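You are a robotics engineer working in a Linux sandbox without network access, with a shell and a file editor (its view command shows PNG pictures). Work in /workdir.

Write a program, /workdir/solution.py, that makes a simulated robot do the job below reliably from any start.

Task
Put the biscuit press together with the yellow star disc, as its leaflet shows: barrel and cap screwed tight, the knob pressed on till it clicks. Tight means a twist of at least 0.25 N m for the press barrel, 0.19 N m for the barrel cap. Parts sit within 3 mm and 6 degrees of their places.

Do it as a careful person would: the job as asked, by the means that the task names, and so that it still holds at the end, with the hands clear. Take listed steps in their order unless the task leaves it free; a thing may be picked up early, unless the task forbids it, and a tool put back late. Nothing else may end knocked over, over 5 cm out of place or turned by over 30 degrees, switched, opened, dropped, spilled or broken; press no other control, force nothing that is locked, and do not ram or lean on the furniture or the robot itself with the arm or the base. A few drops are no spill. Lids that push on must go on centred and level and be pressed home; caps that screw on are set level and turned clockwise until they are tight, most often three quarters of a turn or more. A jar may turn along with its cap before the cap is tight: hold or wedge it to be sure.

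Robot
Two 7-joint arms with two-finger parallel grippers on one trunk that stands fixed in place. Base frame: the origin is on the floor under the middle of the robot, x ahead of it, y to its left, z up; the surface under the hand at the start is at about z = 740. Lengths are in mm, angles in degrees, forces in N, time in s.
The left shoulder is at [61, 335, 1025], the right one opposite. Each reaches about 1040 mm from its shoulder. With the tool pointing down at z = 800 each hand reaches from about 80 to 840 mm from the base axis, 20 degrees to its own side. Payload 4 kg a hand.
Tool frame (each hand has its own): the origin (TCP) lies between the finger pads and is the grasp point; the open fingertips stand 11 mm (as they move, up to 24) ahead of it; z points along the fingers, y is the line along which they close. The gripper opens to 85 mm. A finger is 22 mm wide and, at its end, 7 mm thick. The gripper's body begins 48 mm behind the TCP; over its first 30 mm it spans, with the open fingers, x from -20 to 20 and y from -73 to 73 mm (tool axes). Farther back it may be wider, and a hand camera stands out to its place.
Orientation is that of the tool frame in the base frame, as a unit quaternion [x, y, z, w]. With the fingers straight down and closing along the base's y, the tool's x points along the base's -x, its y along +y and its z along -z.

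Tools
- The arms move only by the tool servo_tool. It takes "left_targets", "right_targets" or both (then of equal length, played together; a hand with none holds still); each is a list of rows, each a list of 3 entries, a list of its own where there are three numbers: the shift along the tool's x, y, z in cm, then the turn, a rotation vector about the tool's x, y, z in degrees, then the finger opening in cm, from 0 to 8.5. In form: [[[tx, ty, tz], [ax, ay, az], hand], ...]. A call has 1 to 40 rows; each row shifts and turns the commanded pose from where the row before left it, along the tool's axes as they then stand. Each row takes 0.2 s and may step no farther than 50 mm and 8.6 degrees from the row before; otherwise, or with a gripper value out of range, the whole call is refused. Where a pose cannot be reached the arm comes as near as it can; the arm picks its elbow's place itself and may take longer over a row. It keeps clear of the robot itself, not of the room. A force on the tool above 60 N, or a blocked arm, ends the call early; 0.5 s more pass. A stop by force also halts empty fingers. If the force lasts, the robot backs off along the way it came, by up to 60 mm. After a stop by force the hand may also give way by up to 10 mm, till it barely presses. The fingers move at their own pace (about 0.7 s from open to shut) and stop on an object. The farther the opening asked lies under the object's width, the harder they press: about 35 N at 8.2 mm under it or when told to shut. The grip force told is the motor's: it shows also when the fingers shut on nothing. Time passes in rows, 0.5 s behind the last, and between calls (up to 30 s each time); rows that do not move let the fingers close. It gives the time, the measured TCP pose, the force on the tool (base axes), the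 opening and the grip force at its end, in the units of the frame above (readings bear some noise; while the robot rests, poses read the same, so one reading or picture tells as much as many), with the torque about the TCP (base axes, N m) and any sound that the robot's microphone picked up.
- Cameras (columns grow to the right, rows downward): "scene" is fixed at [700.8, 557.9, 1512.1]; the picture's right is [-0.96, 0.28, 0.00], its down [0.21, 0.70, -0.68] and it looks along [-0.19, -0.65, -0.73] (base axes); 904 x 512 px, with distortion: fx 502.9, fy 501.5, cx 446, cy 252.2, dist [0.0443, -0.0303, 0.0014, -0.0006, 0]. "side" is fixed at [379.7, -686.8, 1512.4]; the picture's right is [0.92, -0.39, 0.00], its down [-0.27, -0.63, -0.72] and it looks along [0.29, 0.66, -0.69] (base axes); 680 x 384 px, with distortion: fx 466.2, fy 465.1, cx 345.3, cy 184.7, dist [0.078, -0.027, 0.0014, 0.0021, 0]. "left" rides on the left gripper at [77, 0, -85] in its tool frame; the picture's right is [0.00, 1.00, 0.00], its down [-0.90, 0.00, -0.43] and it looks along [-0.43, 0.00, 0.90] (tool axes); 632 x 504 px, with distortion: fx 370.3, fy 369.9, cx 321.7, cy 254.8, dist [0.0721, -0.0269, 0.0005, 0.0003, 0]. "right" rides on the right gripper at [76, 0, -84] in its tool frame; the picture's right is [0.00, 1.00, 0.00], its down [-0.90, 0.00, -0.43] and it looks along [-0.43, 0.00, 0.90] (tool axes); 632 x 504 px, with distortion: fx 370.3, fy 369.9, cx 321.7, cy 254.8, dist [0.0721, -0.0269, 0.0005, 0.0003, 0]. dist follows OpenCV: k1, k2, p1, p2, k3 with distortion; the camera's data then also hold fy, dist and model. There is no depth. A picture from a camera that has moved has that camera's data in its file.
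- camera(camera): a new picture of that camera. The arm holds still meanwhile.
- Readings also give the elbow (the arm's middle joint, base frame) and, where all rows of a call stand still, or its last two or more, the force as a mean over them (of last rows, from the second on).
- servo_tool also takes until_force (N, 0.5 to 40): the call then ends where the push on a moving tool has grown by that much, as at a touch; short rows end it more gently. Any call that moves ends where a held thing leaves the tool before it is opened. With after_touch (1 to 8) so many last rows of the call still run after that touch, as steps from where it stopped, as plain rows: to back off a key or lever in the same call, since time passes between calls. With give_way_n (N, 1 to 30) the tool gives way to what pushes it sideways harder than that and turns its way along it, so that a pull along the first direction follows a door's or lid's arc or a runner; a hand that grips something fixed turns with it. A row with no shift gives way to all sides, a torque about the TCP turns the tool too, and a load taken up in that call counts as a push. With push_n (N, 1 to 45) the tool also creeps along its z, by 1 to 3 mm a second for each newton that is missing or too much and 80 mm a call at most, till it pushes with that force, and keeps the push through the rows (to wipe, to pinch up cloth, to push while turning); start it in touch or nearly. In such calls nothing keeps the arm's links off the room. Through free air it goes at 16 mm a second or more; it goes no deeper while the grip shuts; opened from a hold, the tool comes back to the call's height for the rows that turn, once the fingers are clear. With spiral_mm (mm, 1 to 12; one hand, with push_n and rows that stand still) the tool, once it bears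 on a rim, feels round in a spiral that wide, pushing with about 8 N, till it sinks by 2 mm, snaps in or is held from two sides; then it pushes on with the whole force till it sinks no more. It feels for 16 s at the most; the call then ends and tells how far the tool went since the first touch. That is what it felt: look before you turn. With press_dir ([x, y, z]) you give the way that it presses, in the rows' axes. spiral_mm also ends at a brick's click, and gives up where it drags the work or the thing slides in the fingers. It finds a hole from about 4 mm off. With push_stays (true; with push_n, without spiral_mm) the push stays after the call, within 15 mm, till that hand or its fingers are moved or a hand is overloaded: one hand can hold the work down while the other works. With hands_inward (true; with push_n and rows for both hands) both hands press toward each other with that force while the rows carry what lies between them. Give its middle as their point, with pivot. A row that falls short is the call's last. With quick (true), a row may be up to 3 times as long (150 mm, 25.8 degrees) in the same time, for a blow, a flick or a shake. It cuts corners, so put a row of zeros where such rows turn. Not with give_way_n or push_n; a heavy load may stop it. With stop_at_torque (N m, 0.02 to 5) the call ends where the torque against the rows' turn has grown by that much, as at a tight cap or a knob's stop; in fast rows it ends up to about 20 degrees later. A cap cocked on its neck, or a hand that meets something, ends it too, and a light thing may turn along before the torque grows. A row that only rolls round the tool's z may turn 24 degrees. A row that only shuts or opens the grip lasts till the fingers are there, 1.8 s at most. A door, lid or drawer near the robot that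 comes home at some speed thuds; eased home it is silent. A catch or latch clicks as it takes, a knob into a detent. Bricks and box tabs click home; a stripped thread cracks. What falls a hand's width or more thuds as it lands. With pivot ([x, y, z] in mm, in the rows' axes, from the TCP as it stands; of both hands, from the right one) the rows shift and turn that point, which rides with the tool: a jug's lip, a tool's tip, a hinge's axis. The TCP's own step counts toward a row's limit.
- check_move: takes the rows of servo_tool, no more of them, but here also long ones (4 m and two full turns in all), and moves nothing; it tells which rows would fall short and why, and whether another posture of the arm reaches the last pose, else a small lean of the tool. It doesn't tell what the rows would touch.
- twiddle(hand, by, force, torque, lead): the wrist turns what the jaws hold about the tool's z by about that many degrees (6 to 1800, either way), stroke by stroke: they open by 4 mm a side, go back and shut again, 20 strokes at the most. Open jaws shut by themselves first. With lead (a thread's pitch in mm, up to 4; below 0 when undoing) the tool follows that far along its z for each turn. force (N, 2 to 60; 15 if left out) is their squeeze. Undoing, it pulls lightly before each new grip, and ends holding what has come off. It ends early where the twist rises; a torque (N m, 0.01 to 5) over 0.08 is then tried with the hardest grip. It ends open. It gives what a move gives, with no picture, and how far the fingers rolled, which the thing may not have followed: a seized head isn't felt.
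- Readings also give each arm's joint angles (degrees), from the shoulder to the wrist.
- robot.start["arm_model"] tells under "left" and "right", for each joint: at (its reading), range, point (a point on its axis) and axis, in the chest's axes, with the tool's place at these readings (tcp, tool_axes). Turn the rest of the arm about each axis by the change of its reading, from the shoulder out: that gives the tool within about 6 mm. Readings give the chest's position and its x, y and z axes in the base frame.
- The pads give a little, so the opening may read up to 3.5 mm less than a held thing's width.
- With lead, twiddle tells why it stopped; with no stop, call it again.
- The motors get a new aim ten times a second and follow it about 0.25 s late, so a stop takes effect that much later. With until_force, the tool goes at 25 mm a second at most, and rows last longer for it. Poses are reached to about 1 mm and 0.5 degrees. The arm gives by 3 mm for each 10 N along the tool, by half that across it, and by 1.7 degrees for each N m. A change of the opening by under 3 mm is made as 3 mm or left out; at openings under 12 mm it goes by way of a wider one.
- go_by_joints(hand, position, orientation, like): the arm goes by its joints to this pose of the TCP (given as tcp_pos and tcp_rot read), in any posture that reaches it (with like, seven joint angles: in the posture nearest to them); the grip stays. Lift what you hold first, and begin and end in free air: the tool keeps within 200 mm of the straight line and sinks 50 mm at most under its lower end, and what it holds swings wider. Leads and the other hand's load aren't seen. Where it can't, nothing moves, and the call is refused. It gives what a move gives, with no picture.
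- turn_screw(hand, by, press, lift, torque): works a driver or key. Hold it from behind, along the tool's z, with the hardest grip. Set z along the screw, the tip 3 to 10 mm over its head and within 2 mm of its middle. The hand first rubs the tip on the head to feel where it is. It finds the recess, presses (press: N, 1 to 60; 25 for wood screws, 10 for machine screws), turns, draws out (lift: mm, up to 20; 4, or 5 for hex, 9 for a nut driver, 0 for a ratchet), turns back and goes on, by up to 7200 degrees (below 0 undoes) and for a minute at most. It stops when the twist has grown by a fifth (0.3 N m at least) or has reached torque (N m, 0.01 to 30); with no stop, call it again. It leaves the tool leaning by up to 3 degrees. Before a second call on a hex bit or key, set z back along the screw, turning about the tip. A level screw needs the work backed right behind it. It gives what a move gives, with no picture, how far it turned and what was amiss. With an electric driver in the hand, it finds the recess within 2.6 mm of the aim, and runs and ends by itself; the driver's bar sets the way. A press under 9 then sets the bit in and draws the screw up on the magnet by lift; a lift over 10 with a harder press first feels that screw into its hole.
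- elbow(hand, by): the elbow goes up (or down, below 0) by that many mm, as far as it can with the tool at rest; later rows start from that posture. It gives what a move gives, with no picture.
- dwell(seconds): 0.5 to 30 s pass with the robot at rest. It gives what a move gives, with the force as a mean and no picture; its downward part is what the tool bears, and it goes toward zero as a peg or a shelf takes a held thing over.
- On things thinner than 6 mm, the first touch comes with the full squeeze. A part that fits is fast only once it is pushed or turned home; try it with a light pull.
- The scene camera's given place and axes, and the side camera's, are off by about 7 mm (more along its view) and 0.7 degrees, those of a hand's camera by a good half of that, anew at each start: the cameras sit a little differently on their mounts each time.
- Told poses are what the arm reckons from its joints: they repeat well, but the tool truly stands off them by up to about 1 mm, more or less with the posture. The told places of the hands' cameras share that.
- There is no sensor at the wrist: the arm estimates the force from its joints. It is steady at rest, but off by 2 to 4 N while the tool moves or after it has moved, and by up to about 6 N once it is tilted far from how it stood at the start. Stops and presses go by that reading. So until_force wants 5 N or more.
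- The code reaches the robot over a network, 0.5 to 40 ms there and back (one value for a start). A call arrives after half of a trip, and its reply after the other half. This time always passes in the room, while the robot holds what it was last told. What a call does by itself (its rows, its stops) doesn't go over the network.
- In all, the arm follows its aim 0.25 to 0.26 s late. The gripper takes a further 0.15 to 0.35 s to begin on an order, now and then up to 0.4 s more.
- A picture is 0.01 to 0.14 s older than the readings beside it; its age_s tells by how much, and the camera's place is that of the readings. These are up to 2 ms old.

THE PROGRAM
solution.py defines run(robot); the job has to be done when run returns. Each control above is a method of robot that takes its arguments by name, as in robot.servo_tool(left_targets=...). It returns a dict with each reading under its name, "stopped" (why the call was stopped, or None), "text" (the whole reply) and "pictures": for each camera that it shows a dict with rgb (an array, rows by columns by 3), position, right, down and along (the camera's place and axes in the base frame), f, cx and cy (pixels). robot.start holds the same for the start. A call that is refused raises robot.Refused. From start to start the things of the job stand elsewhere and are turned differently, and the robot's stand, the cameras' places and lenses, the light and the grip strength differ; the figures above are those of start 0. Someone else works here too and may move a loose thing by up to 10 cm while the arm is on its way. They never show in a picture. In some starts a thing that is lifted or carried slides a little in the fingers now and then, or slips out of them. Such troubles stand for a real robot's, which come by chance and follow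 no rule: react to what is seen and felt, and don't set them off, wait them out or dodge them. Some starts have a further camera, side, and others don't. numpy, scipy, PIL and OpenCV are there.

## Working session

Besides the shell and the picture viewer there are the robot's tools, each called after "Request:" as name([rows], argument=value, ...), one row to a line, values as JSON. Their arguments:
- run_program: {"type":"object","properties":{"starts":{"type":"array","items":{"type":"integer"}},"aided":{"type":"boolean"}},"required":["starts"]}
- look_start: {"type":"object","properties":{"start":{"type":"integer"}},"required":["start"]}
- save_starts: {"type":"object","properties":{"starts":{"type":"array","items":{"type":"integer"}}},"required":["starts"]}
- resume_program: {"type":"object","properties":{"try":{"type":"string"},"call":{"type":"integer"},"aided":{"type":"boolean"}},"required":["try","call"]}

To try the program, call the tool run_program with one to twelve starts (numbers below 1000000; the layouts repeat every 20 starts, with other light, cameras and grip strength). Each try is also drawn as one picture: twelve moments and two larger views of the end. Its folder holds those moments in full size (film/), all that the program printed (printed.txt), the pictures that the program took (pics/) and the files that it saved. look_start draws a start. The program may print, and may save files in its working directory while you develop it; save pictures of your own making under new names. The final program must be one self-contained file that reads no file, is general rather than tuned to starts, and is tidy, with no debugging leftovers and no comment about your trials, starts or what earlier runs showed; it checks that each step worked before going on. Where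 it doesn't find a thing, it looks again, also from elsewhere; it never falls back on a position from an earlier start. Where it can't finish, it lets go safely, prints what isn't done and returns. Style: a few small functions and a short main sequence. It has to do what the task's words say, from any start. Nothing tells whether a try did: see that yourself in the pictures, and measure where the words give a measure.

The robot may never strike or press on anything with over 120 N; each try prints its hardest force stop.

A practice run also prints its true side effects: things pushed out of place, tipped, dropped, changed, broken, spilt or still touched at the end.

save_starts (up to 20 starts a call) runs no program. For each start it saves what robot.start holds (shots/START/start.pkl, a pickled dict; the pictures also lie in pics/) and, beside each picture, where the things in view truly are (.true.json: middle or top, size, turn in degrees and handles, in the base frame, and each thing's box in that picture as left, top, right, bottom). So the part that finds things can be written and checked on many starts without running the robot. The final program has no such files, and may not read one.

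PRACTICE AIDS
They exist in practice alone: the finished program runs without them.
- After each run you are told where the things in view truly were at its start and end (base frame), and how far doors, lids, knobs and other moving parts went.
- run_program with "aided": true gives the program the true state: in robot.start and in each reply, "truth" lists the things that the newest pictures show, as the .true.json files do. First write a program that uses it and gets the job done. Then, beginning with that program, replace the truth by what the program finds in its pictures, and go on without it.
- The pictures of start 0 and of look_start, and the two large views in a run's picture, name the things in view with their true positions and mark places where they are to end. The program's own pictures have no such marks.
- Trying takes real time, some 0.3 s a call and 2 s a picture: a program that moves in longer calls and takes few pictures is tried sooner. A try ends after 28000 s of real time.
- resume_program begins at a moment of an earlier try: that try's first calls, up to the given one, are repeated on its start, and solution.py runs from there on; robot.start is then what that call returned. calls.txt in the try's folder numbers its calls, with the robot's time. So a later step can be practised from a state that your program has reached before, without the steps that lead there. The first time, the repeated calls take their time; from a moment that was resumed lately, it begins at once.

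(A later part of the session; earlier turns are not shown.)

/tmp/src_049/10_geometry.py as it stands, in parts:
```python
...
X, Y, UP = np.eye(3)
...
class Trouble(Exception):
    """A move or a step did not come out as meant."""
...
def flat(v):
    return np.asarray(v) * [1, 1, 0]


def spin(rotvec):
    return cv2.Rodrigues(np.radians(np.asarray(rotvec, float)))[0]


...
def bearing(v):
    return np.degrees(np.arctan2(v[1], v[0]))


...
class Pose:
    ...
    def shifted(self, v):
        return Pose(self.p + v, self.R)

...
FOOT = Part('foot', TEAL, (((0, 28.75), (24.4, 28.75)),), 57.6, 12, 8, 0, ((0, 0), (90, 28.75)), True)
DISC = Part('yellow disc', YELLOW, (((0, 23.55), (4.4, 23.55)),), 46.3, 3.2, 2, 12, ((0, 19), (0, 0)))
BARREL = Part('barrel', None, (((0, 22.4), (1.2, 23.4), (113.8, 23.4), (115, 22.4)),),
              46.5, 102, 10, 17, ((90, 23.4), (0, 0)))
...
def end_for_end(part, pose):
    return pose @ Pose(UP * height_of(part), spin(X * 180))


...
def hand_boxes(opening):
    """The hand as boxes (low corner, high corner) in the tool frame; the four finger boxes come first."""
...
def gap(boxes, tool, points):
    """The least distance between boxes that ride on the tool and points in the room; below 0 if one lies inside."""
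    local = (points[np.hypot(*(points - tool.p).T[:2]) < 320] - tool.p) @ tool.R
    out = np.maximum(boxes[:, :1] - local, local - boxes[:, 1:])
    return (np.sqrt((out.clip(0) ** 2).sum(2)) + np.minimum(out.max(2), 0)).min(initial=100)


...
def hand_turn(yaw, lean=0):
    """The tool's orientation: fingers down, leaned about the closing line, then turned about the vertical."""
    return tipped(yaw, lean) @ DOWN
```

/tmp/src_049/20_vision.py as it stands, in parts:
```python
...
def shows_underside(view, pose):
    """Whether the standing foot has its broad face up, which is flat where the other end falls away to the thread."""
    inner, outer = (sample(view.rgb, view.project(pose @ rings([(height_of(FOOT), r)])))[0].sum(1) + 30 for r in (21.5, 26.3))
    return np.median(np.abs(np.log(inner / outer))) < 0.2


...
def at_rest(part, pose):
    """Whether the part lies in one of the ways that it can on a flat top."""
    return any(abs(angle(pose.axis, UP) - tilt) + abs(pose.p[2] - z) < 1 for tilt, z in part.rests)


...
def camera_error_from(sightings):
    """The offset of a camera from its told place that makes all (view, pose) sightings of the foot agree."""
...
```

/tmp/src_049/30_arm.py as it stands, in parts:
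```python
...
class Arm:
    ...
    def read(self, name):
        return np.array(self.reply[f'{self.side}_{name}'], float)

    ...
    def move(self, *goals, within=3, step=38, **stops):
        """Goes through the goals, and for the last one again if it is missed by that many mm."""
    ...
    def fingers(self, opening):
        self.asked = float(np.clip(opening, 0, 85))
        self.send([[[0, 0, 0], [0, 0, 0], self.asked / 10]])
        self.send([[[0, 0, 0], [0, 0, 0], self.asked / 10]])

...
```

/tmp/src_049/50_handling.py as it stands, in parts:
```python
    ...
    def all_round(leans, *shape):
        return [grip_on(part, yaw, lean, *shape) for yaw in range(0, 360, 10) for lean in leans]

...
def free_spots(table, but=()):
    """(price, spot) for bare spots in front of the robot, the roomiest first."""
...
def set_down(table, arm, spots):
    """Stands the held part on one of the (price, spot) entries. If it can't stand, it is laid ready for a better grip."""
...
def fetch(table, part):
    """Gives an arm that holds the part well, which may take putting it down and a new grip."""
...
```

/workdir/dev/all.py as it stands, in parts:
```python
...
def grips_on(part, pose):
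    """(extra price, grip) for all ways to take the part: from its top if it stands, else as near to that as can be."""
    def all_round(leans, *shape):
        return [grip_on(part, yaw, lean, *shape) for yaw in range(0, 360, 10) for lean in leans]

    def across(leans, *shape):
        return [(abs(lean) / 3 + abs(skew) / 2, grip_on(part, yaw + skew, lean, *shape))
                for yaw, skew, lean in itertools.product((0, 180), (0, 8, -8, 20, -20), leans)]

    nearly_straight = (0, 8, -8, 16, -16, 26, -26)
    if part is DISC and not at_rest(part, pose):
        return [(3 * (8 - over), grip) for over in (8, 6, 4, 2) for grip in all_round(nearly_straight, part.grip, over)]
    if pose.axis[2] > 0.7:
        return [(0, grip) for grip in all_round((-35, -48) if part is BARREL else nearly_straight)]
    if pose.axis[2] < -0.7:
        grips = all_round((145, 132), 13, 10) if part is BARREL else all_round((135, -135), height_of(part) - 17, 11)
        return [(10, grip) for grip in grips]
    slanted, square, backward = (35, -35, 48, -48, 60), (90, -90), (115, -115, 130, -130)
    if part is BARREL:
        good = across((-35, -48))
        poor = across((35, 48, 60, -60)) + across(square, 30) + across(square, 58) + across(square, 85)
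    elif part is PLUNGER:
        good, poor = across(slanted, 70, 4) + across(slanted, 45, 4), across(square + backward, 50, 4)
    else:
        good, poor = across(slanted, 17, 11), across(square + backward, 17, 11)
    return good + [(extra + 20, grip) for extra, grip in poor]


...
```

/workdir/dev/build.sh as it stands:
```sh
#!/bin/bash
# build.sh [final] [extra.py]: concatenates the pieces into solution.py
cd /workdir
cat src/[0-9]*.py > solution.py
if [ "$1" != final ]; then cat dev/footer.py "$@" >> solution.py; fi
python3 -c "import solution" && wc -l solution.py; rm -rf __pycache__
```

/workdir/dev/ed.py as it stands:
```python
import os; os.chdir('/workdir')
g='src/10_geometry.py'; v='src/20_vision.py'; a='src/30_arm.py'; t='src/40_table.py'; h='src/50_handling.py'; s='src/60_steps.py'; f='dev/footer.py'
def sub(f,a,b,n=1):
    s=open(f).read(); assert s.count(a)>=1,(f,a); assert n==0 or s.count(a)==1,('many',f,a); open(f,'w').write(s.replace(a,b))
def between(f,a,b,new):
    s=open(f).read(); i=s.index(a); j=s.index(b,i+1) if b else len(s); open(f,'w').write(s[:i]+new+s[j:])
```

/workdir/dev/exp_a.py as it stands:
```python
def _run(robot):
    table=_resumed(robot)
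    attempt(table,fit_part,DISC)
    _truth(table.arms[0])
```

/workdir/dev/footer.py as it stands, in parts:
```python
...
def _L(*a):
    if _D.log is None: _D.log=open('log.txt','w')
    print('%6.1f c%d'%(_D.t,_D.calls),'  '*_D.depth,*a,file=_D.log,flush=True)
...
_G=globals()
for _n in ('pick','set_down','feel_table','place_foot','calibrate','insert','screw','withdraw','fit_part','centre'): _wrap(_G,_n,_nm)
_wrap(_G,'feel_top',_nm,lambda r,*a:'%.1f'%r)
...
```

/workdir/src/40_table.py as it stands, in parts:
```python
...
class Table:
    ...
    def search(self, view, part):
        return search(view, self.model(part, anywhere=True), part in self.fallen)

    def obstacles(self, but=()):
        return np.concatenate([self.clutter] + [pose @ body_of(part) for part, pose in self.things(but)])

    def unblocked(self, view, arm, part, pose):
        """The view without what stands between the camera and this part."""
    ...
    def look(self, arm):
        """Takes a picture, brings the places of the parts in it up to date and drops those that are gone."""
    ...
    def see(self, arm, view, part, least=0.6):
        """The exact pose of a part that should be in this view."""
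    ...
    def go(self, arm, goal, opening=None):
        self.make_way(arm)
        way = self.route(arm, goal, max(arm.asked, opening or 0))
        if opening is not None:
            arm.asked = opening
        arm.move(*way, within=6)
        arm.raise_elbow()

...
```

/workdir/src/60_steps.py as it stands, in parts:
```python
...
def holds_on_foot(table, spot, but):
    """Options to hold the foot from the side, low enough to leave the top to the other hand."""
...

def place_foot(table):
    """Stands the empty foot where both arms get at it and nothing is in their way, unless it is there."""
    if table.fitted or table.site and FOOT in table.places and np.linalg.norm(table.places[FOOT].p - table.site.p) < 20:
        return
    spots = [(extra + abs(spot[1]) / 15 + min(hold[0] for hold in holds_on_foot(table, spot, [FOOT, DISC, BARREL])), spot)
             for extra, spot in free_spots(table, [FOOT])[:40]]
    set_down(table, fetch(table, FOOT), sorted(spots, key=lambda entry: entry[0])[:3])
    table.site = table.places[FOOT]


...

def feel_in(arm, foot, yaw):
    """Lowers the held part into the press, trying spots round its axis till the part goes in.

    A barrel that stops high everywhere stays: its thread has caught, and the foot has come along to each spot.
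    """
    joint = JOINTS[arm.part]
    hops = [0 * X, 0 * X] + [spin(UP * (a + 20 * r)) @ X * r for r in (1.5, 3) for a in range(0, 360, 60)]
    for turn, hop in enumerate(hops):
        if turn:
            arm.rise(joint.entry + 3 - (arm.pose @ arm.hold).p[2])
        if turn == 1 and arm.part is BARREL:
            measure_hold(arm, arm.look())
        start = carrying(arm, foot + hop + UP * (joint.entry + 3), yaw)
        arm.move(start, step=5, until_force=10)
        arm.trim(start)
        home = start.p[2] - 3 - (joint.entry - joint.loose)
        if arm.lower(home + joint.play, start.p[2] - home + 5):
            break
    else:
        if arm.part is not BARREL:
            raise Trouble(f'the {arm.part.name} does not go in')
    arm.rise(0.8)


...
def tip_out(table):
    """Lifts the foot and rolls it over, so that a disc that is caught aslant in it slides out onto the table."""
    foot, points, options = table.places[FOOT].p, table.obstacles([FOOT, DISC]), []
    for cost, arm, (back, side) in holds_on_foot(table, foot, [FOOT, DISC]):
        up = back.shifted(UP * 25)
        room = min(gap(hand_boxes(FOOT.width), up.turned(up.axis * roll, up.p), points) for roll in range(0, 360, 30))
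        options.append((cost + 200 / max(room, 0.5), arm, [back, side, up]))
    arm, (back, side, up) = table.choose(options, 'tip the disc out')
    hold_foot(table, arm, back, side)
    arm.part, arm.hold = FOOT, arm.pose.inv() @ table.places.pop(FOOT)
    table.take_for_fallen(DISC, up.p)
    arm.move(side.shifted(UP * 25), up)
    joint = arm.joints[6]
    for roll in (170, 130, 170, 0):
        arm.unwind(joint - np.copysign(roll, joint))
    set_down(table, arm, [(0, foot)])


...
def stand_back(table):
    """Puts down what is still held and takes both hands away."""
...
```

```bash
cd /workdir; grep -E 'TROUBLE|= survey|LOST|= see|= feel|= measure|> (pick|set_down|insert)|left the tool' runs/054_start163/log.txt | sed -e 's/  */ /g' -e 's/knob \[.*cap \[[^]]*\] ax \[[^]]*\]//' | cut -c1-210 | head -90
```

```text
 241.9 c3 = see foot [411. 18.2 0. ] score 1.00 share 1.00 err [-1. -0.8 0.2] true [412.0, 19.0, 752.0] tilt 0 yaw 95.0
 251.7 c9 = feel_top 10.8
 257.8 c13 = see foot [410.7 17.2 0. ] score 0.82 share 1.00 err [-1.3 -1.8 0.2] true [412.0, 19.0, 752.0] tilt 0 yaw 95.0
 263.7 c16 = lose LOST yellow disc [447.1 80.7 74.6]
 273.4 c21 > set_down left
 279.0 c25 = measure_hold foot moved [ 1.3 -1. -1.6] (underside [ 1.3 -1. -1.6]) turned [ 0. -0.1 0.1] scores 0.61 0.62 0.62 0.62 0.62 0.61 0.61 0.40 0.61 0.60 0.13 0.30 0.14 0.14 err [-1.3 -2.9 1.3] true [411.
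 287.8 c31 TROUBLE in fit_part the yellow disc was caught 11 mm over its place
 305.9 c45 = survey ; foot [411.3 20.5 0. ] ax [0. 0. 1.]; yellow disc [443.8 51.2 -0. ] ax [0. 0. 1.] clutter 323
 305.9 c45 > insert yellow disc
 305.9 c45 > pick yellow disc
 309.5 c48 = see yellow disc [443.8 50.9 -0. ] score 0.79 share 1.00 err [0.8 0.9 0.2] true [443.0, 50.0, 742.0] tilt 0 yaw 170.0
 312.8 c51 = see yellow disc [443.3 50.5 -0. ] score 0.72 share 1.00 err [0.3 0.5 0.2] true [443.0, 50.0, 742.0] tilt 0 yaw 170.0
 319.6 c57 = lose LOST foot [411.9 21.3 0. ]
 319.6 c57 = measure_hold yellow disc moved [-1.4 0.5 1.3] (underside [-1.3 0.5 1.3]) turned [-0.9 2. 0.1] scores 0.84 err [-0.2 -0.2 -1.4] true [362.0, 64.0, 792.0] tilt 2 yaw 166.0
 319.6 c57 TROUBLE in see the foot is no longer where it was
 384.0 c98 TROUBLE in survey the foot is nowhere to be seen
 395.3 c109 . L servo 10 [518.4 -52. 293.6] yaw 75 lean 7.7 w 85.1 F [-0.2, -1.7, -3.5] J [39 36 2 59 -4 78 68] ez 627 heard: thud | stopped in row 3 (right hand): the held thing left the tool; the commanded po
 395.3 c109 TROUBLE in survey the left arm was stopped: stopped in row 3 (right hand): the held thing left the tool; the commanded pose is now the measured one
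 408.9 c124 = survey ; foot [372.6 11.2 28.8] ax [0.2 1. 0. ] clutter 323
 408.9 c124 > pick foot
 416.9 c127 = see foot [372.2 10. 28.8] score 0.99 share 1.00 err [-1.4 -2. 0.8] true [376.0, 24.0, 768.0] tilt 90 yaw 169.0
 420.9 c131 = see foot [371.8 10.1 28.8] score 0.92 share 1.00 err [-1.5 -2. 0.8] true [376.0, 24.0, 768.0] tilt 90 yaw 169.0
 424.9 c134 > set_down left
 433.6 c137 = measure_hold foot moved [ 1.7 -0.5 -1. ] (underside [ 1.5 -0.5 -1.1]) turned [-0. -0.8 -0. ] scores 0.99 err [-2.2 -1. 1.5] true [401.0, -40.0, 779.0] tilt 180 yaw -81.0
 441.2 c142 > pick foot
 445.2 c145 = see foot [399.9 -40.1 0. ] score 1.00 share 1.00 
 448.3 c148 = see foot [399.8 -39.9 0. ] score 0.95 share 1.00 
 452.3 c151 > set_down left
 455.0 c154 = measure_hold foot moved [ 0.5 -0.6 0.2] (underside [ 0.4 -0.6 0.2]) turned [-0.2 -0.6 0. ] scores 0.95 err [-1.8 -0.7 0. ] true [540.0, 21.0, 779.0] tilt 180 yaw -72.0
 463.2 c159 > insert yellow disc
 472.0 c163 TROUBLE in insert the yellow disc slipped out of the fingers
 472.0 c163 = lose LOST yellow disc [597.1 -14.5 0. ]
 515.8 c196 = survey ; foot [537. 18.9 0. ] ax [0. 0. 1.]; yellow disc [ 393. -464.6 -0. ] ax [0. 0. 1.] clutter 323
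 515.8 c196 > insert yellow disc
 515.8 c196 > pick yellow disc
 518.2 c199 = see yellow disc [ 391.9 -464.6 -0. ] score 1.00 share 1.00 err [-0.1 0.4 0.2] true [392.0, -465.0, 742.0] tilt 0 yaw -177.0
 521.3 c202 = see yellow disc [ 391.3 -464.5 -0. ] score 0.89 share 1.00 err [-0.7 0.5 0.2] true [392.0, -465.0, 742.0] tilt 0 yaw -177.0
 530.6 c208 = measure_hold yellow disc moved [0.1 0.8 1.3] (underside [0.1 0.8 1.3]) turned [ 0.2 0.5 -0.1] scores 0.87 err [ 1.6 0. -1.4] true [473.0, -3.0, 791.0] tilt 0 yaw -47.0
 530.6 c208 = see foot [540. 20.5 0. ] score 0.99 share 0.89 err [-0. 0.5 -0.8] true [540.0, 20.0, 753.0] tilt 180 yaw -72.0
 541.3 c218 = see foot [543.4 12.1 0. ] score 1.00 share 1.00 err [ 0.4 1.1 -0.8] true [543.0, 11.0, 753.0] tilt 180 yaw -71.0
 551.3 c224 = feel_top 13.0
 558.3 c228 = see foot [543.3 12.1 0. ] score 0.73 share 1.00 err [ 0.3 0.1 -0.8] true [543.0, 12.0, 753.0] tilt 180 yaw -71.0
 564.5 c231 = lose LOST yellow disc [543.4 -60. 74.6]
 574.6 c236 > set_down right
 584.1 c240 = measure_hold foot moved [-0.2 0.8 -0. ] (underside [-0.3 0.7 -0.1]) turned [ 0.2 -0.7 0.4] scores 0.80 0.80 0.79 0.79 0.79 0.80 0.78 0.59 0.79 0.79 0.35 0.29 0.18 0.03 err [ 1.6 -0.1 0.4] true [54
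 593.1 c246 TROUBLE in fit_part the yellow disc was caught 13 mm over its place
 621.6 c264 = survey ; foot [540.8 13.1 0. ] ax [0. 0. 1.]; yellow disc [538.2 -9.4 5.6] ax [-0. -0. 1.] clutter 323
 621.6 c264 > insert yellow disc
 621.6 c264 > pick yellow disc
 627.6 c267 = lose LOST yellow disc [538.2 -9.4 5.6]
 627.6 c267 TROUBLE in see the yellow disc is not seen where it was
 645.3 c281 = survey ; foot [543.8 12.6 0. ] ax [0. 0. 1.]; yellow disc [534. -11.5 -0. ] ax [0. 0. 1.] clutter 323
 645.3 c281 > insert yellow disc
 645.3 c281 > pick yellow disc
 648.7 c284 = lose LOST yellow disc [534. -11.5 -0. ]
 648.7 c284 TROUBLE in see the yellow disc is not seen where it was
 666.6 c300 = survey ; foot [541.1 13.1 0. ] ax [0. 0. 1.]; yellow disc [537. -10.3 -0. ] ax [0. 0. 1.] clutter 323
 666.6 c300 > insert yellow disc
 666.6 c300 > pick yellow disc
 671.1 c303 = lose LOST yellow disc [537. -10.3 -0. ]
 671.1 c303 TROUBLE in see the yellow disc is not seen where it was
 687.8 c316 = survey ; foot [544.1 12.7 0. ] ax [0. 0. 1.]; yellow disc [533.6 -13.1 6.3] ax [-0. 0. 1.] clutter 323
 687.8 c316 > insert yellow disc
 687.8 c316 > pick yellow disc
 693.9 c319 = lose LOST yellow disc [533.6 -13.1 6.3]
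 693.9 c319 TROUBLE in see the yellow disc is not seen where it was
 719.1 c336 = survey ; foot [540.6 13.1 0. ] ax [0. 0. 1.]; yellow disc [537.5 -8.9 4.3] ax [-0. 0. 1.] clutter 323
 719.1 c336 > insert yellow disc
 719.1 c336 > pick yellow disc
 724.5 c339 = see yellow disc [534.7 -12.5 4.3] score 0.62 share 1.00 err [-1.4 -2.5 4.5] true [536.0, -10.0, 742.0] tilt 0 yaw -127.0
 728.0 c342 = see yellow disc [534.9 -13.3 4.3] score 0.50 share 1.00 err [-1.2 -3.2 4.5] true [536.0, -10.0, 742.0] tilt 0 yaw -127.0
 730.7 c344 TROUBLE in pick the fingers did not close on the yellow disc
 734.4 c347 > insert yellow disc
 734.4 c347 > pick yellow disc
 740.4 c350 = see yellow disc [542.6 -12.7 4.3] score 1.00 share 0.50 err [ 0.5 -1.7 4.5] true [542.0, -11.0, 742.0] tilt 0 yaw -126.0
 743.7 c353 = see yellow disc [543.5 -12.5 4.3] score 0.57 share 1.00 err [ 1.4 -1.5 4.5] true [542.0, -11.0, 742.0] tilt 0 yaw -126.0
 746.2 c355 TROUBLE in pick the fingers did not close on the yellow disc
 749.6 c358 > insert yellow disc
 749.6 c358 > pick yellow disc
 760.1 c362 = see yellow disc [542.3 -11.2 4.3] score 0.89 share 0.41 err [0.1 2.9 4.5] true [542.0, -14.0, 742.0] tilt 0 yaw -126.0
 763.3 c365 = lose LOST yellow disc [542.3 -11.2 4.3]
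 763.3 c365 TROUBLE in see the yellow disc is not seen where it was
 780.9 c379 = survey ; foot [542.3 15.9 0. ] ax [0. 0. 1.]; yellow disc [542.1 -12.8 4.9] ax [0. 0. 1.] clutter 323
 780.9 c379 > insert yellow disc
 780.9 c379 > pick yellow disc
 793.6 c384 = see yellow disc [542.3 -12.7 4.9] score 1.00 share 0.57 err [0.4 1.4 5.1] true [542.0, -14.0, 742.0] tilt 0 yaw -126.0
 796.8 c387 = see yellow disc [542.5 -13. 4.9] score 0.83 share 0.53 err [0.6 1.1 5.1] true [542.0, -14.0, 742.0] tilt 0 yaw -126.0
 799.5 c388 . R servo 1 [548.5 -19.9 30.3] yaw -80 lean 25.3 w 35.5 F [0.0, -1.2, 1.9] J [ 10 55 -16 83 -18 43 93] ez 529 stopped in row 1 (right hand): the held thing left the tool; the commanded pose is now t
 800.3 c389 TROUBLE in pick the fingers did not close on the yellow disc
 803.7 c392 > insert yellow disc
```

```bash
cd /workdir/dev; export OMP_NUM_THREADS=1; python3 - <<'E'
from ed import *
between(s,'def place_foot(table):','def feel_in(','''def look_round(table, arm):
    """Gives (view, pose) sightings of the empty foot from all round, and makes sure that its open end is up."""
    sightings, shift = [], (0, 25, -25, 45)[len(table.unlucky) % 4]
    for roll, height, aside in ((60, 140, 60), (60, 55, 0), (150, 70, -35), (240, 55, 0), (240, 140, 60)):
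        foot = table.places[FOOT].p
        R = hand_turn(bearing(foot - arm.shoulder) + arm.sign * (roll + shift))
        tool = Pose(foot + UP * height + R[:, 1] * aside, R)
        while gap(hand_boxes(85), tool, table.obstacles()) < 15:
            tool = tool.shifted(UP * 10)
        table.go(arm, tool, 85)
        view = table.look(arm)
        pose = table.see(arm, view, FOOT)
        sightings.append((table.unblocked(view, arm, FOOT, pose), pose))
    if sum(shows_underside(*sighting) for sighting in sightings) > 2:
        table.places[FOOT], table.site = end_for_end(FOOT, pose), None
        raise Trouble('the foot stands upside down')
    return sightings


def place_foot(table):
    """Stands the empty foot where both arms get at it and nothing is in their way, unless it is there."""
    if table.fitted or table.site and FOOT in table.places and np.linalg.norm(table.places[FOOT].p - table.site.p) < 20:
        return
    spots = [(extra + abs(spot[1]) / 15 + min(hold[0] for hold in holds_on_foot(table, spot, [FOOT, DISC, BARREL])), spot)
             for extra, spot in free_spots(table, [FOOT])[:40]]
    arm = fetch(table, FOOT)
    set_down(table, arm, sorted(spots, key=lambda entry: entry[0])[:3])
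    table.site = table.places[FOOT]
    if not arm.camera_doubt:
        look_round(table, arm)


def calibrate(table, arm):
    """Learns how the hand's camera really sits, from views of the foot."""
    place_foot(table)
    error, table.places[FOOT], residual = camera_error_from(look_round(table, arm))
    if residual > 2.5:
        raise Trouble('the views of the foot do not agree')
    arm.camera_error, arm.camera_doubt = error, 0


''')
sub(s,'''    set_down(table, arm, [(0, foot)])
''','''    set_down(table, arm, [entry for entry in free_spots(table) if np.linalg.norm(flat(entry[1] - up.p)) > 130][:48:6])
''')
sub(f,"'fit_part','centre')","'fit_part','centre','tip_out','look_round')")
E
cd ..; dev/build.sh dev/exp_state.py dev/exp_a.py
```

```text
1564 solution.py
```

Request:
resume_program(try="049_start163", call=142, aided=true)

```text
start 163: the program ran to its end; ended at 417 s after 128 calls; force stops 0; side effects: none; picture: runs/056_start163/film.png
truly, at the start (base frame, mm): biscuit press foot middle [668.0, -209.0, 752.0], turned 10.0 degrees; yellow star disc middle [599.0, -376.0, 761.0], turned 71.0 degrees; press plunger middle [671.0, -125.0, 813.0], turned 48.0 degrees; press barrel middle [637.0, 103.0, 763.0], turned -17.0 degrees; barrel cap middle [756.0, -211.0, 750.0], turned 110.0 degrees; plunger knob middle [519.0, -75.0, 754.0], turned 37.0 degrees; pink flower disc middle [526.0, -350.0, 761.0], turned 71.0 degrees; disc rest middle [599.0, -376.0, 749.0], turned 161.0 degrees; green clover disc middle [673.0, -402.0, 761.0], turned 71.0 degrees; pressing block middle [580.0, 285.0, 752.0], turned 90.0 degrees; pressing block middle [670.0, 285.0, 752.0], turned 90.0 degrees
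truly, at the end (base frame, mm): biscuit press foot middle [598.0, 6.0, 752.0], turned 149.0 degrees; yellow star disc middle [598.0, 6.0, 754.0], turned -121.0 degrees; press plunger middle [671.0, -125.0, 813.0], turned 48.0 degrees; press barrel middle [637.0, 103.0, 763.0], turned -17.0 degrees; barrel cap middle [756.0, -211.0, 750.0], turned 110.0 degrees; plunger knob middle [519.0, -75.0, 754.0], turned 37.0 degrees; pressing block middle [580.0, 285.0, 752.0], turned 90.0 degrees; pressing block middle [670.0, 285.0, 752.0], turned 90.0 degrees; pink flower disc middle [526.0, -350.0, 761.0], turned 71.0 degrees; thrust collar middle [755.0, 285.0, 744.0], turned 90.0 degrees; disc rest middle [599.0, -376.0, 749.0], turned 161.0 degrees; green clover disc middle [673.0, -402.0, 761.0], turned 71.0 degrees; carton leaflet middle [936.0, 80.0, 873.0], turned 90.0 degrees; strainer plate middle [590.0, 390.0, 748.0], turned 90.0 degrees; pressing plate middle [710.0, 390.0, 753.0], turned 90.0 degrees
Trouble: the yellow disc was caught 11 mm over its place.
Trouble: the fingers did not close on the yellow disc.
Trouble: the fingers did not close on the yellow disc.
[('biscui', [598.0, 6.0, 752.0], 0, 149.0), ('yellow', [598.0, 6.0, 754.0], 180, -121.0)]
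t=417 calls=128 views=25 cpu=9
```

Request:
resume_program(try="049_start167", call=197, aided=true)

```text
start 167: the program ran to its end; ended at 622 s after 228 calls; force stops 0; side effects: none; picture: runs/057_start167/film.png
truly, at the start (base frame, mm): biscuit press foot middle [646.0, 32.0, 752.0], turned -57.0 degrees; yellow star disc middle [575.0, -251.0, 761.0], turned 55.0 degrees; press plunger middle [736.0, -235.0, 813.0], turned 30.0 degrees; press barrel middle [529.0, -51.0, 763.0], turned -63.0 degrees; barrel cap middle [667.0, -97.0, 750.0], turned 63.0 degrees; plunger knob middle [748.0, 10.0, 754.0], turned -46.0 degrees; pink flower disc middle [512.0, -206.0, 761.0], turned 55.0 degrees; disc rest middle [575.0, -251.0, 749.0], turned 145.0 degrees; green clover disc middle [639.0, -296.0, 761.0], turned 55.0 degrees; pressing block middle [580.0, 335.0, 752.0], turned 90.0 degrees
truly, at the end (base frame, mm): 
Trouble: the yellow disc was caught 9 mm over its place.
Trouble: the yellow disc slipped out of the fingers.
Trouble: the yellow disc slipped out of the fingers.
Trouble: the yellow disc was caught 10 mm over its place.
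[]
t=622 calls=228 views=44 cpu=19
```

```bash
cd /workdir; grep -E 'feel_top' runs/057_start167/log.txt | tail -2; for r in 056_start163 049_start169 049_start167 049_start166; do echo $r; grep -B9 'did not close on the yellow' runs/$r/log.txt | sed -e 's/  */ /g' -e 's/ J \[[^]]*\] ez [0-9]*//' -e 's/stopped in row \([0-9]*\) (\(left\|right\) hand)/STOP \1/' | grep -v ' view ' | cut -c1-190 | head -18; done
```

```text
 610.5 c219    > feel_top yellow disc
 621.5 c227    = feel_top -0.2
056_start163
 351.6 c76 . R servo 21 [482.7 50.3 77.7] yaw -90 lean 7.9 w 62.4 F [0.0, 0.8, 0.8] 
 351.6 c77 = see yellow disc [481.7 47.9 -0. ] score 0.98 share 1.00 err [ 0.7 -0.1 0.2] true [481.0, 48.0, 742.0] tilt 180 yaw -27.0
 352.8 c78 . R servo 2 [481.3 50.6 51.2] yaw -90 lean 8.0 w 62.4 F [0.7, 1.7, 1.4] 
 354.7 c79 . R servo 7 {'until_force': 10} [481.9 50.9 23. ] yaw -90 lean 8.0 w 62.4 F [-0.1, 0.9, -0.1] 
 354.7 c80 = see yellow disc [481.8 47.7 -0. ] score 0.86 share 1.00 err [ 0.8 -0.3 0.2] true [481.0, 48.0, 742.0] tilt 180 yaw -27.0
 356.5 c81 . R servo 1 [483.7 52.6 29.4] yaw -90 lean 7.7 w 37.1 F [0.3, 1.1, 0.5] STOP 1: the held thing left the tool; the commanded pose is now the measured one
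 357.3 c82 . R servo 1 [483.7 52.7 29.4] yaw -90 lean 7.7 w 37.1 F [0.4, 1.1, 1.0] 
 357.3 c82 TROUBLE in pick the fingers did not close on the yellow disc
--
 369.1 c89 = see yellow disc [485.6 48. -0. ] score 0.99 share 1.00 err [-1.4 -0. 0.2] true [487.0, 48.0, 742.0] tilt 180 yaw -27.0
 370.2 c90 . L servo 2 [485.5 42.6 49.4] yaw 90 lean 16.1 w 62.4 F [-2.3, -2.3, 0.5] 
 372.1 c91 . L servo 7 {'until_force': 10} [486.3 42.2 22.3] yaw 90 lean 16.1 w 62.4 F [-1.8, -2.0, 1.8] 
 373.1 c92 . L servo 2 [486.2 42.3 22.1] yaw 90 lean 16.1 w 62.4 F [-2.0, -2.0, 1.8] 
 373.1 c93 = see yellow disc [485.6 47.9 -0. ] score 0.97 share 1.00 err [-1.4 -0.1 0.2] true [487.0, 48.0, 742.0] tilt 180 yaw -27.0
 375.4 c94 . L servo 1 [487.8 39.7 28.8] yaw 90 lean 15.7 w 38.1 F [-1.5, -2.3, 0.3] STOP 1: the held thing left the tool; the commanded pose is now the measured one
 376.2 c95 . L servo 1 [487.6 39.7 28.6] yaw 90 lean 15.8 w 38.1 F [-1.5, -2.3, 0.3] 
 376.2 c95 TROUBLE in pick the fingers did not close on the yellow disc
049_start169
 200.1 c125 = see yellow disc [ 556.5 -219.7 -0. ] score 0.98 share 1.00 err [-1.5 -1.7 0.2] true [558.0, -218.0, 742.0] tilt 0 yaw 99.0
 201.2 c126 . R servo 2 [ 557.7 -213.8 49.6] yaw -100 lean 16.0 w 62.1 F [-0.7, 0.5, 1.3] 
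 203.1 c127 . R servo 7 {'until_force': 10} [ 558.3 -214.5 21.9] yaw -100 lean 15.7 w 62.1 F [-0.2, -0.7, -0.5] 
 204.0 c128 . R servo 2 [ 557.2 -214.1 21.9] yaw -100 lean 15.8 w 62.1 F [-0.7, 0.0, -0.6] 
 204.0 c129 = see yellow disc [ 556.7 -219.6 -0. ] score 0.92 share 1.00 err [-1.3 -1.6 0.2] true [558.0, -218.0, 742.0] tilt 0 yaw 99.0
 206.4 c130 . R servo 1 [ 559.3 -212.4 29.7] yaw -100 lean 15.6 w 33.9 F [-0.9, 0.7, 2.5] STOP 1: the held thing left the tool; the commanded pose is now the measured one
 207.1 c131 . R servo 1 [ 559. -212.3 28.7] yaw -100 lean 15.6 w 37.6 F [-0.5, 0.9, 1.6] 
 207.1 c131 TROUBLE in pick the fingers did not close on the yellow disc
--
 218.7 c137 . L servo 21 [ 559.1 -214.6 76. ] yaw 80 lean 15.9 w 63.2 F [1.5, 0.2, 0.5] 
 218.7 c138 = see yellow disc [ 559.6 -219.7 -0. ] score 0.93 share 1.00 err [1.6 0.3 0.2] true [558.0, -220.0, 742.0] tilt 0 yaw 98.0
 219.9 c139 . L servo 2 [ 560.7 -213.8 49. ] yaw 80 lean 15.7 w 62.7 F [-0.4, -3.1, -1.0] 
 221.8 c140 . L servo 7 {'until_force': 10} [ 560.5 -215.1 22. ] yaw 80 lean 16.3 w 63.2 F [-0.7, -2.2, -1.3] 
 221.8 c141 = see yellow disc [ 559.9 -219.6 -0. ] score 0.87 share 1.00 err [1.9 0.4 0.2] true [558.0, -220.0, 742.0] tilt 0 yaw 98.0
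 223.3 c142 . L servo 1 [ 562.1 -216.1 29.5] yaw 80 lean 16.5 w 37.6 F [-1.0, 0.1, 7.3] 
 224.1 c143 . L servo 1 [ 562.1 -216.1 29.4] yaw 80 lean 16.6 w 37.1 F [-1.2, 0.0, 7.3] 
 224.1 c143 TROUBLE in pick the fingers did not close on the yellow disc
049_start167
 230.8 c148 . R servo 8 [ 552.3 -151.7 77.8] yaw -150 lean 8.0 w 62.4 F [-0.8, -0.3, 0.8] 
 230.8 c149 = see yellow disc [ 549.9 -154.2 -0. ] score 0.98 share 1.00 err [0.9 0.8 0.2] true [549.0, -155.0, 742.0] tilt 0 yaw 94.0
 231.9 c150 . R servo 2 [ 552.9 -152.5 51. ] yaw -150 lean 7.9 w 62.4 F [-1.8, -1.0, 1.4] 
 233.8 c151 . R servo 7 {'until_force': 10} [ 552.2 -152.8 22.2] yaw -150 lean 8.2 w 62.4 F [-0.5, -0.2, 0.5] 
 233.8 c152 = see yellow disc [ 549.3 -154.6 -0. ] score 0.87 share 1.00 err [0.3 0.4 0.2] true [549.0, -155.0, 742.0] tilt 0 yaw 94.0
 235.4 c153 . R servo 1 [ 553.2 -150.8 28.9] yaw -150 lean 7.8 w 36.0 F [-1.7, 1.8, 9.6] 
 236.1 c154 . R servo 1 [ 553.2 -150.8 28.9] yaw -150 lean 7.8 w 36.0 F [-1.7, 1.8, 9.6] 
 236.1 c154 TROUBLE in pick the fingers did not close on the yellow disc
--
 248.2 c160 . L servo 20 [ 551.3 -153.3 74.8] yaw 30 lean 8.0 w 62.0 F [0.0, 2.1, 0.6] 
 248.2 c161 = see yellow disc [ 551. -159.3 -0. ] score 0.98 share 1.00 err [-1. -0.3 0.2] true [552.0, -159.0, 742.0] tilt 0 yaw 94.0
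 249.3 c162 . L servo 2 [ 553.3 -157.8 49.7] yaw 30 lean 8.0 w 62.0 F [1.1, 0.9, 0.5] 
 251.2 c163 . L servo 7 {'until_force': 10} [ 553.2 -157.7 22.9] yaw 30 lean 8.0 w 62.0 F [-0.2, -0.1, 0.8] 
 251.2 c164 = see yellow disc [ 551.2 -159.2 -0. ] score 0.88 share 1.00 err [-0.8 -0.2 0.2] true [552.0, -159.0, 742.0] tilt 0 yaw 94.0
 253.1 c165 . L servo 1 [ 555.1 -159.3 28.9] yaw 30 lean 7.8 w 37.2 F [-0.1, -1.0, -0.2] STOP 1: the held thing left the tool; the commanded pose is now the measured one
 253.8 c166 . L servo 1 [ 555.1 -159.2 28.9] yaw 30 lean 7.8 w 37.2 F [-0.2, -0.9, 0.2] 
 253.8 c166 TROUBLE in pick the fingers did not close on the yellow disc
049_start166
 194.9 c116 . L servo 21 [463.7 -78.9 75.7] yaw 20 lean 7.7 w 62.4 F [-2.3, -1.0, 2.3] 
 194.9 c117 = see yellow disc [465.1 -80.5 -0. ] score 0.99 share 1.00 err [-0.9 -1.5 0.2] true [466.0, -79.0, 742.0] tilt 0 yaw -179.0
 196.1 c118 . L servo 2 [463.6 -81. 50.2] yaw 20 lean 8.2 w 62.4 F [-2.4, 0.2, 1.3] 
 198.0 c119 . L servo 7 {'until_force': 10} [462.4 -81.4 22.9] yaw 20 lean 8.2 w 62.4 F [-0.3, 0.8, 1.6] 
 198.0 c120 = see yellow disc [465.8 -80.1 -0. ] score 0.95 share 0.88 err [-0.2 -1.1 0.2] true [466.0, -79.0, 742.0] tilt 0 yaw -179.0
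 200.3 c121 . L servo 1 [463.8 -82.9 28.7] yaw 20 lean 7.9 w 37.7 F [-2.5, 0.6, 0.7] STOP 1: the held thing left the tool; the commanded pose is now the measured one
 201.0 c122 . L servo 1 [463.7 -82.9 28.7] yaw 20 lean 7.9 w 37.7 F [-2.5, 0.5, 0.7] 
 201.0 c122 TROUBLE in pick the fingers did not close on the yellow disc
```

```bash
cd /workdir; python3 - <<'E'
import re,glob,numpy as np,pickle
rows=[]
for f in sorted(glob.glob('runs/0[3-5]*/log.txt')):
    L=open(f).read().split('\n')
    for i,l in enumerate(L):
        m=re.search(r'= see yellow disc \[\s*(\S+)\s+(\S+)\s+(\S+)\s*\].*?(err \[(.*?)\].*)?$',l)
        if m and i+2<len(L) and re.search(r'servo 1 ',L[i+1]) and abs(float(m[3]))<0.5:
            prev=[x for x in L[i-4:i] if ' servo ' in x][-1]
            P=lambda x:re.search(r'\[\s*(\S+)\s+(\S+)\s+(\S+)\s*\] yaw (\S+) lean (\S+) w (\S+) F \[(.*?)\]',x)
            a,b=P(prev),P(L[i+2])
            if not b: continue
            z,lean=float(a[3]),float(a[5])
            tip=z-21.6*np.cos(np.radians(lean))
            rows.append((round(lean/8)*8,tip,tip-11*np.sin(np.radians(lean)),float(b[3])-z,float(b[6]),b[7].split(',')[2],f[5:17],prev.split()[3]))
for r in sorted(rows): print('lean %2d tip %.1f corner %5.1f rise %4.1f w %.1f Fz %s %s %s'%r, '' if r[4]>43 else 'FAIL')
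E
```

```text
lean  0 tip -3.7 corner  -3.7 rise  3.9 w 46.0 Fz  0.5 043_start135 L 
lean  0 tip -3.7 corner  -3.8 rise  3.7 w 46.7 Fz  5.5 030_start124 L 
lean  0 tip -3.5 corner  -3.5 rise  3.3 w 46.8 Fz  6.0 048_start140 L 
lean  0 tip -0.5 corner  -0.5 rise  0.2 w 46.8 Fz  0.3 048_start161 R 
lean  0 tip -0.2 corner  -0.2 rise  0.0 w 46.0 Fz  0.1 045_start135 R 
lean  0 tip 0.4 corner   0.4 rise  0.2 w 46.7 Fz  1.7 045_start142 L 
lean  0 tip 0.5 corner   0.4 rise  1.0 w 46.8 Fz  2.2 045_start139 R 
lean  0 tip 0.6 corner   0.6 rise  0.4 w 46.4 Fz  -0.4 049_start169 R 
lean  0 tip 0.8 corner   0.8 rise  0.2 w 46.0 Fz  0.6 044_start135 L 
lean  0 tip 0.8 corner   0.8 rise  0.3 w 46.5 Fz  3.7 044_start138 L 
lean  0 tip 0.8 corner   0.7 rise  0.3 w 46.8 Fz  1.1 048_start160 R 
lean  0 tip 0.9 corner   0.9 rise  0.1 w 46.0 Fz  -1.5 047_start155 R 
lean  0 tip 0.9 corner   0.9 rise  4.4 w 37.2 Fz  -1.2 045_start135 R FAIL
lean  0 tip 0.9 corner   0.8 rise  0.7 w 46.3 Fz  1.5 057_start167 L 
lean  0 tip 1.1 corner   1.1 rise  0.6 w 46.7 Fz  0.1 036_start130 R 
lean  0 tip 1.1 corner   1.0 rise  0.2 w 46.0 Fz  -1.4 036_start132 L 
lean  0 tip 1.2 corner   1.2 rise -0.2 w 46.3 Fz  0.7 055_start167 L 
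lean  0 tip 1.4 corner   1.3 rise -0.2 w 46.4 Fz  -0.3 048_start158 L 
lean  0 tip 1.7 corner   1.7 rise  4.3 w 37.6 Fz  5.3 036_start132 L FAIL
lean  0 tip 1.9 corner   1.9 rise -1.0 w 46.8 Fz  1.5 057_start167 R 
lean  0 tip 1.9 corner   1.9 rise  0.2 w 46.0 Fz  -0.6 049_start165 R 
lean  8 tip -3.3 corner  -4.7 rise  4.4 w 46.5 Fz  35.7 036_start131 L 
lean  8 tip -2.3 corner  -3.7 rise  3.6 w 46.7 Fz  35.6 043_start136 R 
lean  8 tip -2.0 corner  -3.4 rise  4.0 w 46.0 Fz  17.5 043_start133 L 
lean  8 tip -2.0 corner  -3.4 rise  3.5 w 46.7 Fz  29.9 043_start132 R 
lean  8 tip -1.5 corner  -3.0 rise  3.1 w 46.7 Fz  33.5 036_start134 L 
lean  8 tip 0.6 corner  -0.9 rise  1.0 w 46.1 Fz  2.5 049_start164 L 
lean  8 tip 0.7 corner  -0.8 rise  1.1 w 46.7 Fz  2.8 049_start158 R 
lean  8 tip 0.8 corner  -0.7 rise  0.8 w 46.7 Fz  4.8 056_start163 L 
lean  8 tip 0.8 corner  -0.7 rise  6.7 w 36.0 Fz  9.6 049_start167 R FAIL
lean  8 tip 0.9 corner  -0.6 rise  0.5 w 46.8 Fz  3.1 049_start166 L 
lean  8 tip 0.9 corner  -0.6 rise  0.8 w 46.4 Fz  3.5 044_start136 R 
lean  8 tip 1.0 corner  -0.5 rise  0.6 w 46.0 Fz  2.6 048_start159 R 
lean  8 tip 1.0 corner  -0.6 rise  0.5 w 46.0 Fz  1.1 045_start131 R 
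lean  8 tip 1.1 corner  -0.4 rise  0.8 w 46.2 Fz  3.9 045_start141 L 
lean  8 tip 1.2 corner  -0.3 rise  0.8 w 46.8 Fz  4.0 044_start138 L 
lean  8 tip 1.3 corner  -0.2 rise  0.3 w 46.7 Fz  2.7 049_start164 R 
lean  8 tip 1.4 corner  -0.1 rise  1.4 w 46.1 Fz  3.5 054_start163 R 
lean  8 tip 1.4 corner  -0.1 rise  1.9 w 46.4 Fz  1.7 047_start155 L 
lean  8 tip 1.5 corner  -0.0 rise  6.0 w 37.2 Fz  0.2 049_start167 L FAIL
lean  8 tip 1.5 corner  -0.0 rise  5.8 w 37.7 Fz  0.7 049_start166 L FAIL
lean  8 tip 1.6 corner   0.1 rise  6.4 w 37.1 Fz  1.0 056_start163 R FAIL
lean  8 tip 1.9 corner   0.4 rise  0.5 w 46.5 Fz  4.4 048_start162 R 
lean 16 tip 0.7 corner  -2.3 rise  8.5 w 37.5 Fz  -0.9 044_start138 R FAIL
lean 16 tip 0.9 corner  -2.1 rise  2.5 w 45.9 Fz  3.1 043_start137 L 
lean 16 tip 1.1 corner  -1.9 rise  6.8 w 37.6 Fz  1.6 049_start169 R FAIL
lean 16 tip 1.1 corner  -1.9 rise  2.1 w 46.1 Fz  4.9 049_start169 R 
lean 16 tip 1.1 corner  -1.9 rise  1.9 w 46.4 Fz  7.9 049_start163 L 
lean 16 tip 1.2 corner  -1.8 rise  3.2 w 44.3 Fz  6.1 048_start158 R 
lean 16 tip 1.3 corner  -1.8 rise  2.1 w 46.3 Fz  3.2 049_start167 R 
lean 16 tip 1.3 corner  -1.8 rise  7.4 w 37.1 Fz  7.3 049_start169 L FAIL
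lean 16 tip 1.3 corner  -1.7 rise  6.5 w 38.1 Fz  0.3 056_start163 L FAIL
lean 16 tip 1.8 corner  -1.3 rise  1.5 w 46.1 Fz  5.5 054_start163 R 
```

```bash
cd /workdir; python3 - <<'E'
import re,glob,numpy as np,pickle
rows=[]
for f in sorted(glob.glob('runs/0[3-5]*/log.txt')):
    L=open(f).read().split('\n')
    for i,l in enumerate(L):
        m=re.search(r'= see yellow disc \[\s*(\S+)\s+(\S+)\s+(\S+)\s*\].*?(err \[(.*?)\].*)?$',l)
        if m and i+2<len(L) and re.search(r'servo 1 ',L[i+1]) and abs(float(m[3])-19)<0.5:
            prev=[x for x in L[i-4:i] if ' servo ' in x][-1]
            P=lambda x:re.search(r'\[\s*(\S+)\s+(\S+)\s+(\S+)\s*\] yaw (\S+) lean (\S+) w (\S+) F \[(.*?)\]',x)
            a,b=P(prev),P(L[i+2])
            if not b: continue
            z,lean=float(a[3]),float(a[5])
            tip=z-21.6*np.cos(np.radians(lean))-19
            rows.append((round(lean/8)*8,tip,tip-11*np.sin(np.radians(lean)),float(b[3])-z,float(b[6]),b[7].split(',')[2],f[5:17],prev.split()[3]))
import collections
print(collections.Counter((r[0],r[4]>43) for r in rows)); print('tips',np.percentile([r[1] for r in rows],[0,10,50,90,100]).round(1))
for r in sorted(rows):
    if r[4]<45 or r[3]>1.5 or r[1]>2: print('lean %2d tip %.1f corner %5.1f rise %4.1f w %.1f Fz %s %s %s'%r, '' if r[4]>43 else 'FAIL')
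E
grep -B12 -m1 'did not close on the yellow' runs/049_start164/log.txt | sed -e 's/  */ /g' -e 's/ J \[[^]]*\] ez [0-9]*//' | cut -c1-200
```

```text
Counter({(0, True): 47, (8, True): 27, (16, True): 12, (24, True): 2, (8, False): 1})
tips [-9.9  0.2  0.9  1.4  1.7]
lean  8 tip -9.9 corner -12.0 rise  2.0 w 46.5 Fz  2.3 043_start131 R 
lean  8 tip 1.4 corner  -0.1 rise  1.5 w 37.7 Fz  1.6 049_start164 R FAIL
 131.5 c67 > pick yellow disc
 131.5 c68 = choose take the yellow disc price 43 of 176/504
 135.8 c69 . R servo 16 [ 714.2 -249.2 96.5] yaw -180 lean 8.0 w 62.3 F [-1.4, -0.8, 2.9] 
 135.8 c70 view 18 right
 135.8 c70 = see yellow disc [ 723.4 -248. 19. ] score 0.88 share 1.00 err [-0.6 -0. 0.2] true [724.0, -248.0, 761.0] tilt 0 yaw 89.0
 136.9 c71 . R servo 2 [ 720.7 -247. 68.7] yaw 180 lean 7.8 w 62.3 F [0.5, -1.0, 1.5] 
 138.8 c72 . R servo 7 {'until_force': 10} [ 720.9 -248.9 42. ] yaw 180 lean 7.9 w 62.3 F [-1.9, 0.5, 1.7] 
 139.7 c73 . R servo 2 [ 720.8 -248.7 41.8] yaw 180 lean 7.9 w 62.3 F [-1.9, 0.6, 1.8] 
 139.7 c74 view 19 right
 139.7 c74 = see yellow disc [ 723.6 -248.2 19. ] score 0.92 share 1.00 err [-0.4 -0.2 0.2] true [724.0, -248.0, 761.0] tilt 0 yaw 89.0
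 141.1 c75 . R servo 1 [ 721.1 -247.1 43.6] yaw -180 lean 8.0 w 33.9 F [-1.3, 0.2, 3.3] stopped in row 1 (right hand): the held thing left the tool; the commanded pose is now the measured one
 141.8 c76 . R servo 1 [ 721.1 -247.2 43.3] yaw -180 lean 8.0 w 37.7 F [-1.1, -0.6, 1.6] 
 141.8 c76 TROUBLE in pick the fingers did not close on the yellow disc
```

```bash
cd /workdir/dev; export OMP_NUM_THREADS=1; python3 - <<'E'
from ed import *
sub(h,'''    if part is DISC and not at_rest(part, pose):
        return [(3 * (8 - over), grip) for over in (8, 6, 4, 2) for grip in all_round(nearly_straight, part.grip, over)]
''','''    if part is DISC and (pose.p[2] < 18 or not at_rest(part, pose)):
        depths = (3.4, 2) if at_rest(part, pose) else (8, 6, 4, 2)
        return [(3 * (8 - over), grip) for over in depths for grip in all_round(nearly_straight, part.grip, over)]
''')
E
cat > exp_over.py <<'E'
import random as _rnd
_done=set(); _DROP=(DISC,)
def _drop_near(f):
    def g(arm,foot,yaw):
        if arm.part in _DROP and arm.part not in _done:
            _done.add(arm.part); r=_rnd.Random(int(arm.pose.p[0]*100)); d=r.uniform(2,22); a=r.uniform(0,360)
            arm.move(arm.pose.shifted(spin(UP*a)@X*d+UP*r.uniform(0,8)))
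            arm.robot.servo_tool(**{arm.side+'_targets':[[[0,0,0],[0,0,0],8.5]]*3})
            print('dropped',arm.part.name,'%.0f mm off'%d); _L('DROPPED',arm.part.name)
            arm.fingers(arm.asked)
        return f(arm,foot,yaw)
    return g
dip_in=_drop_near(dip_in); feel_in=_drop_near(feel_in)
E
cat > exp_short.py <<'E'
_fp=fit_part
class _Enough(Exception): pass
def fit_part(table,part):
    if part is BARREL: stand_back(table); raise _Enough('enough')
    return _fp(table,part)
_tb.format_exc=(lambda f: lambda: '' if 'enough' in f() else f())(_tb.format_exc)
E
cd ..; dev/build.sh dev/exp_over.py dev/exp_short.py
```

```text
1567 solution.py
```

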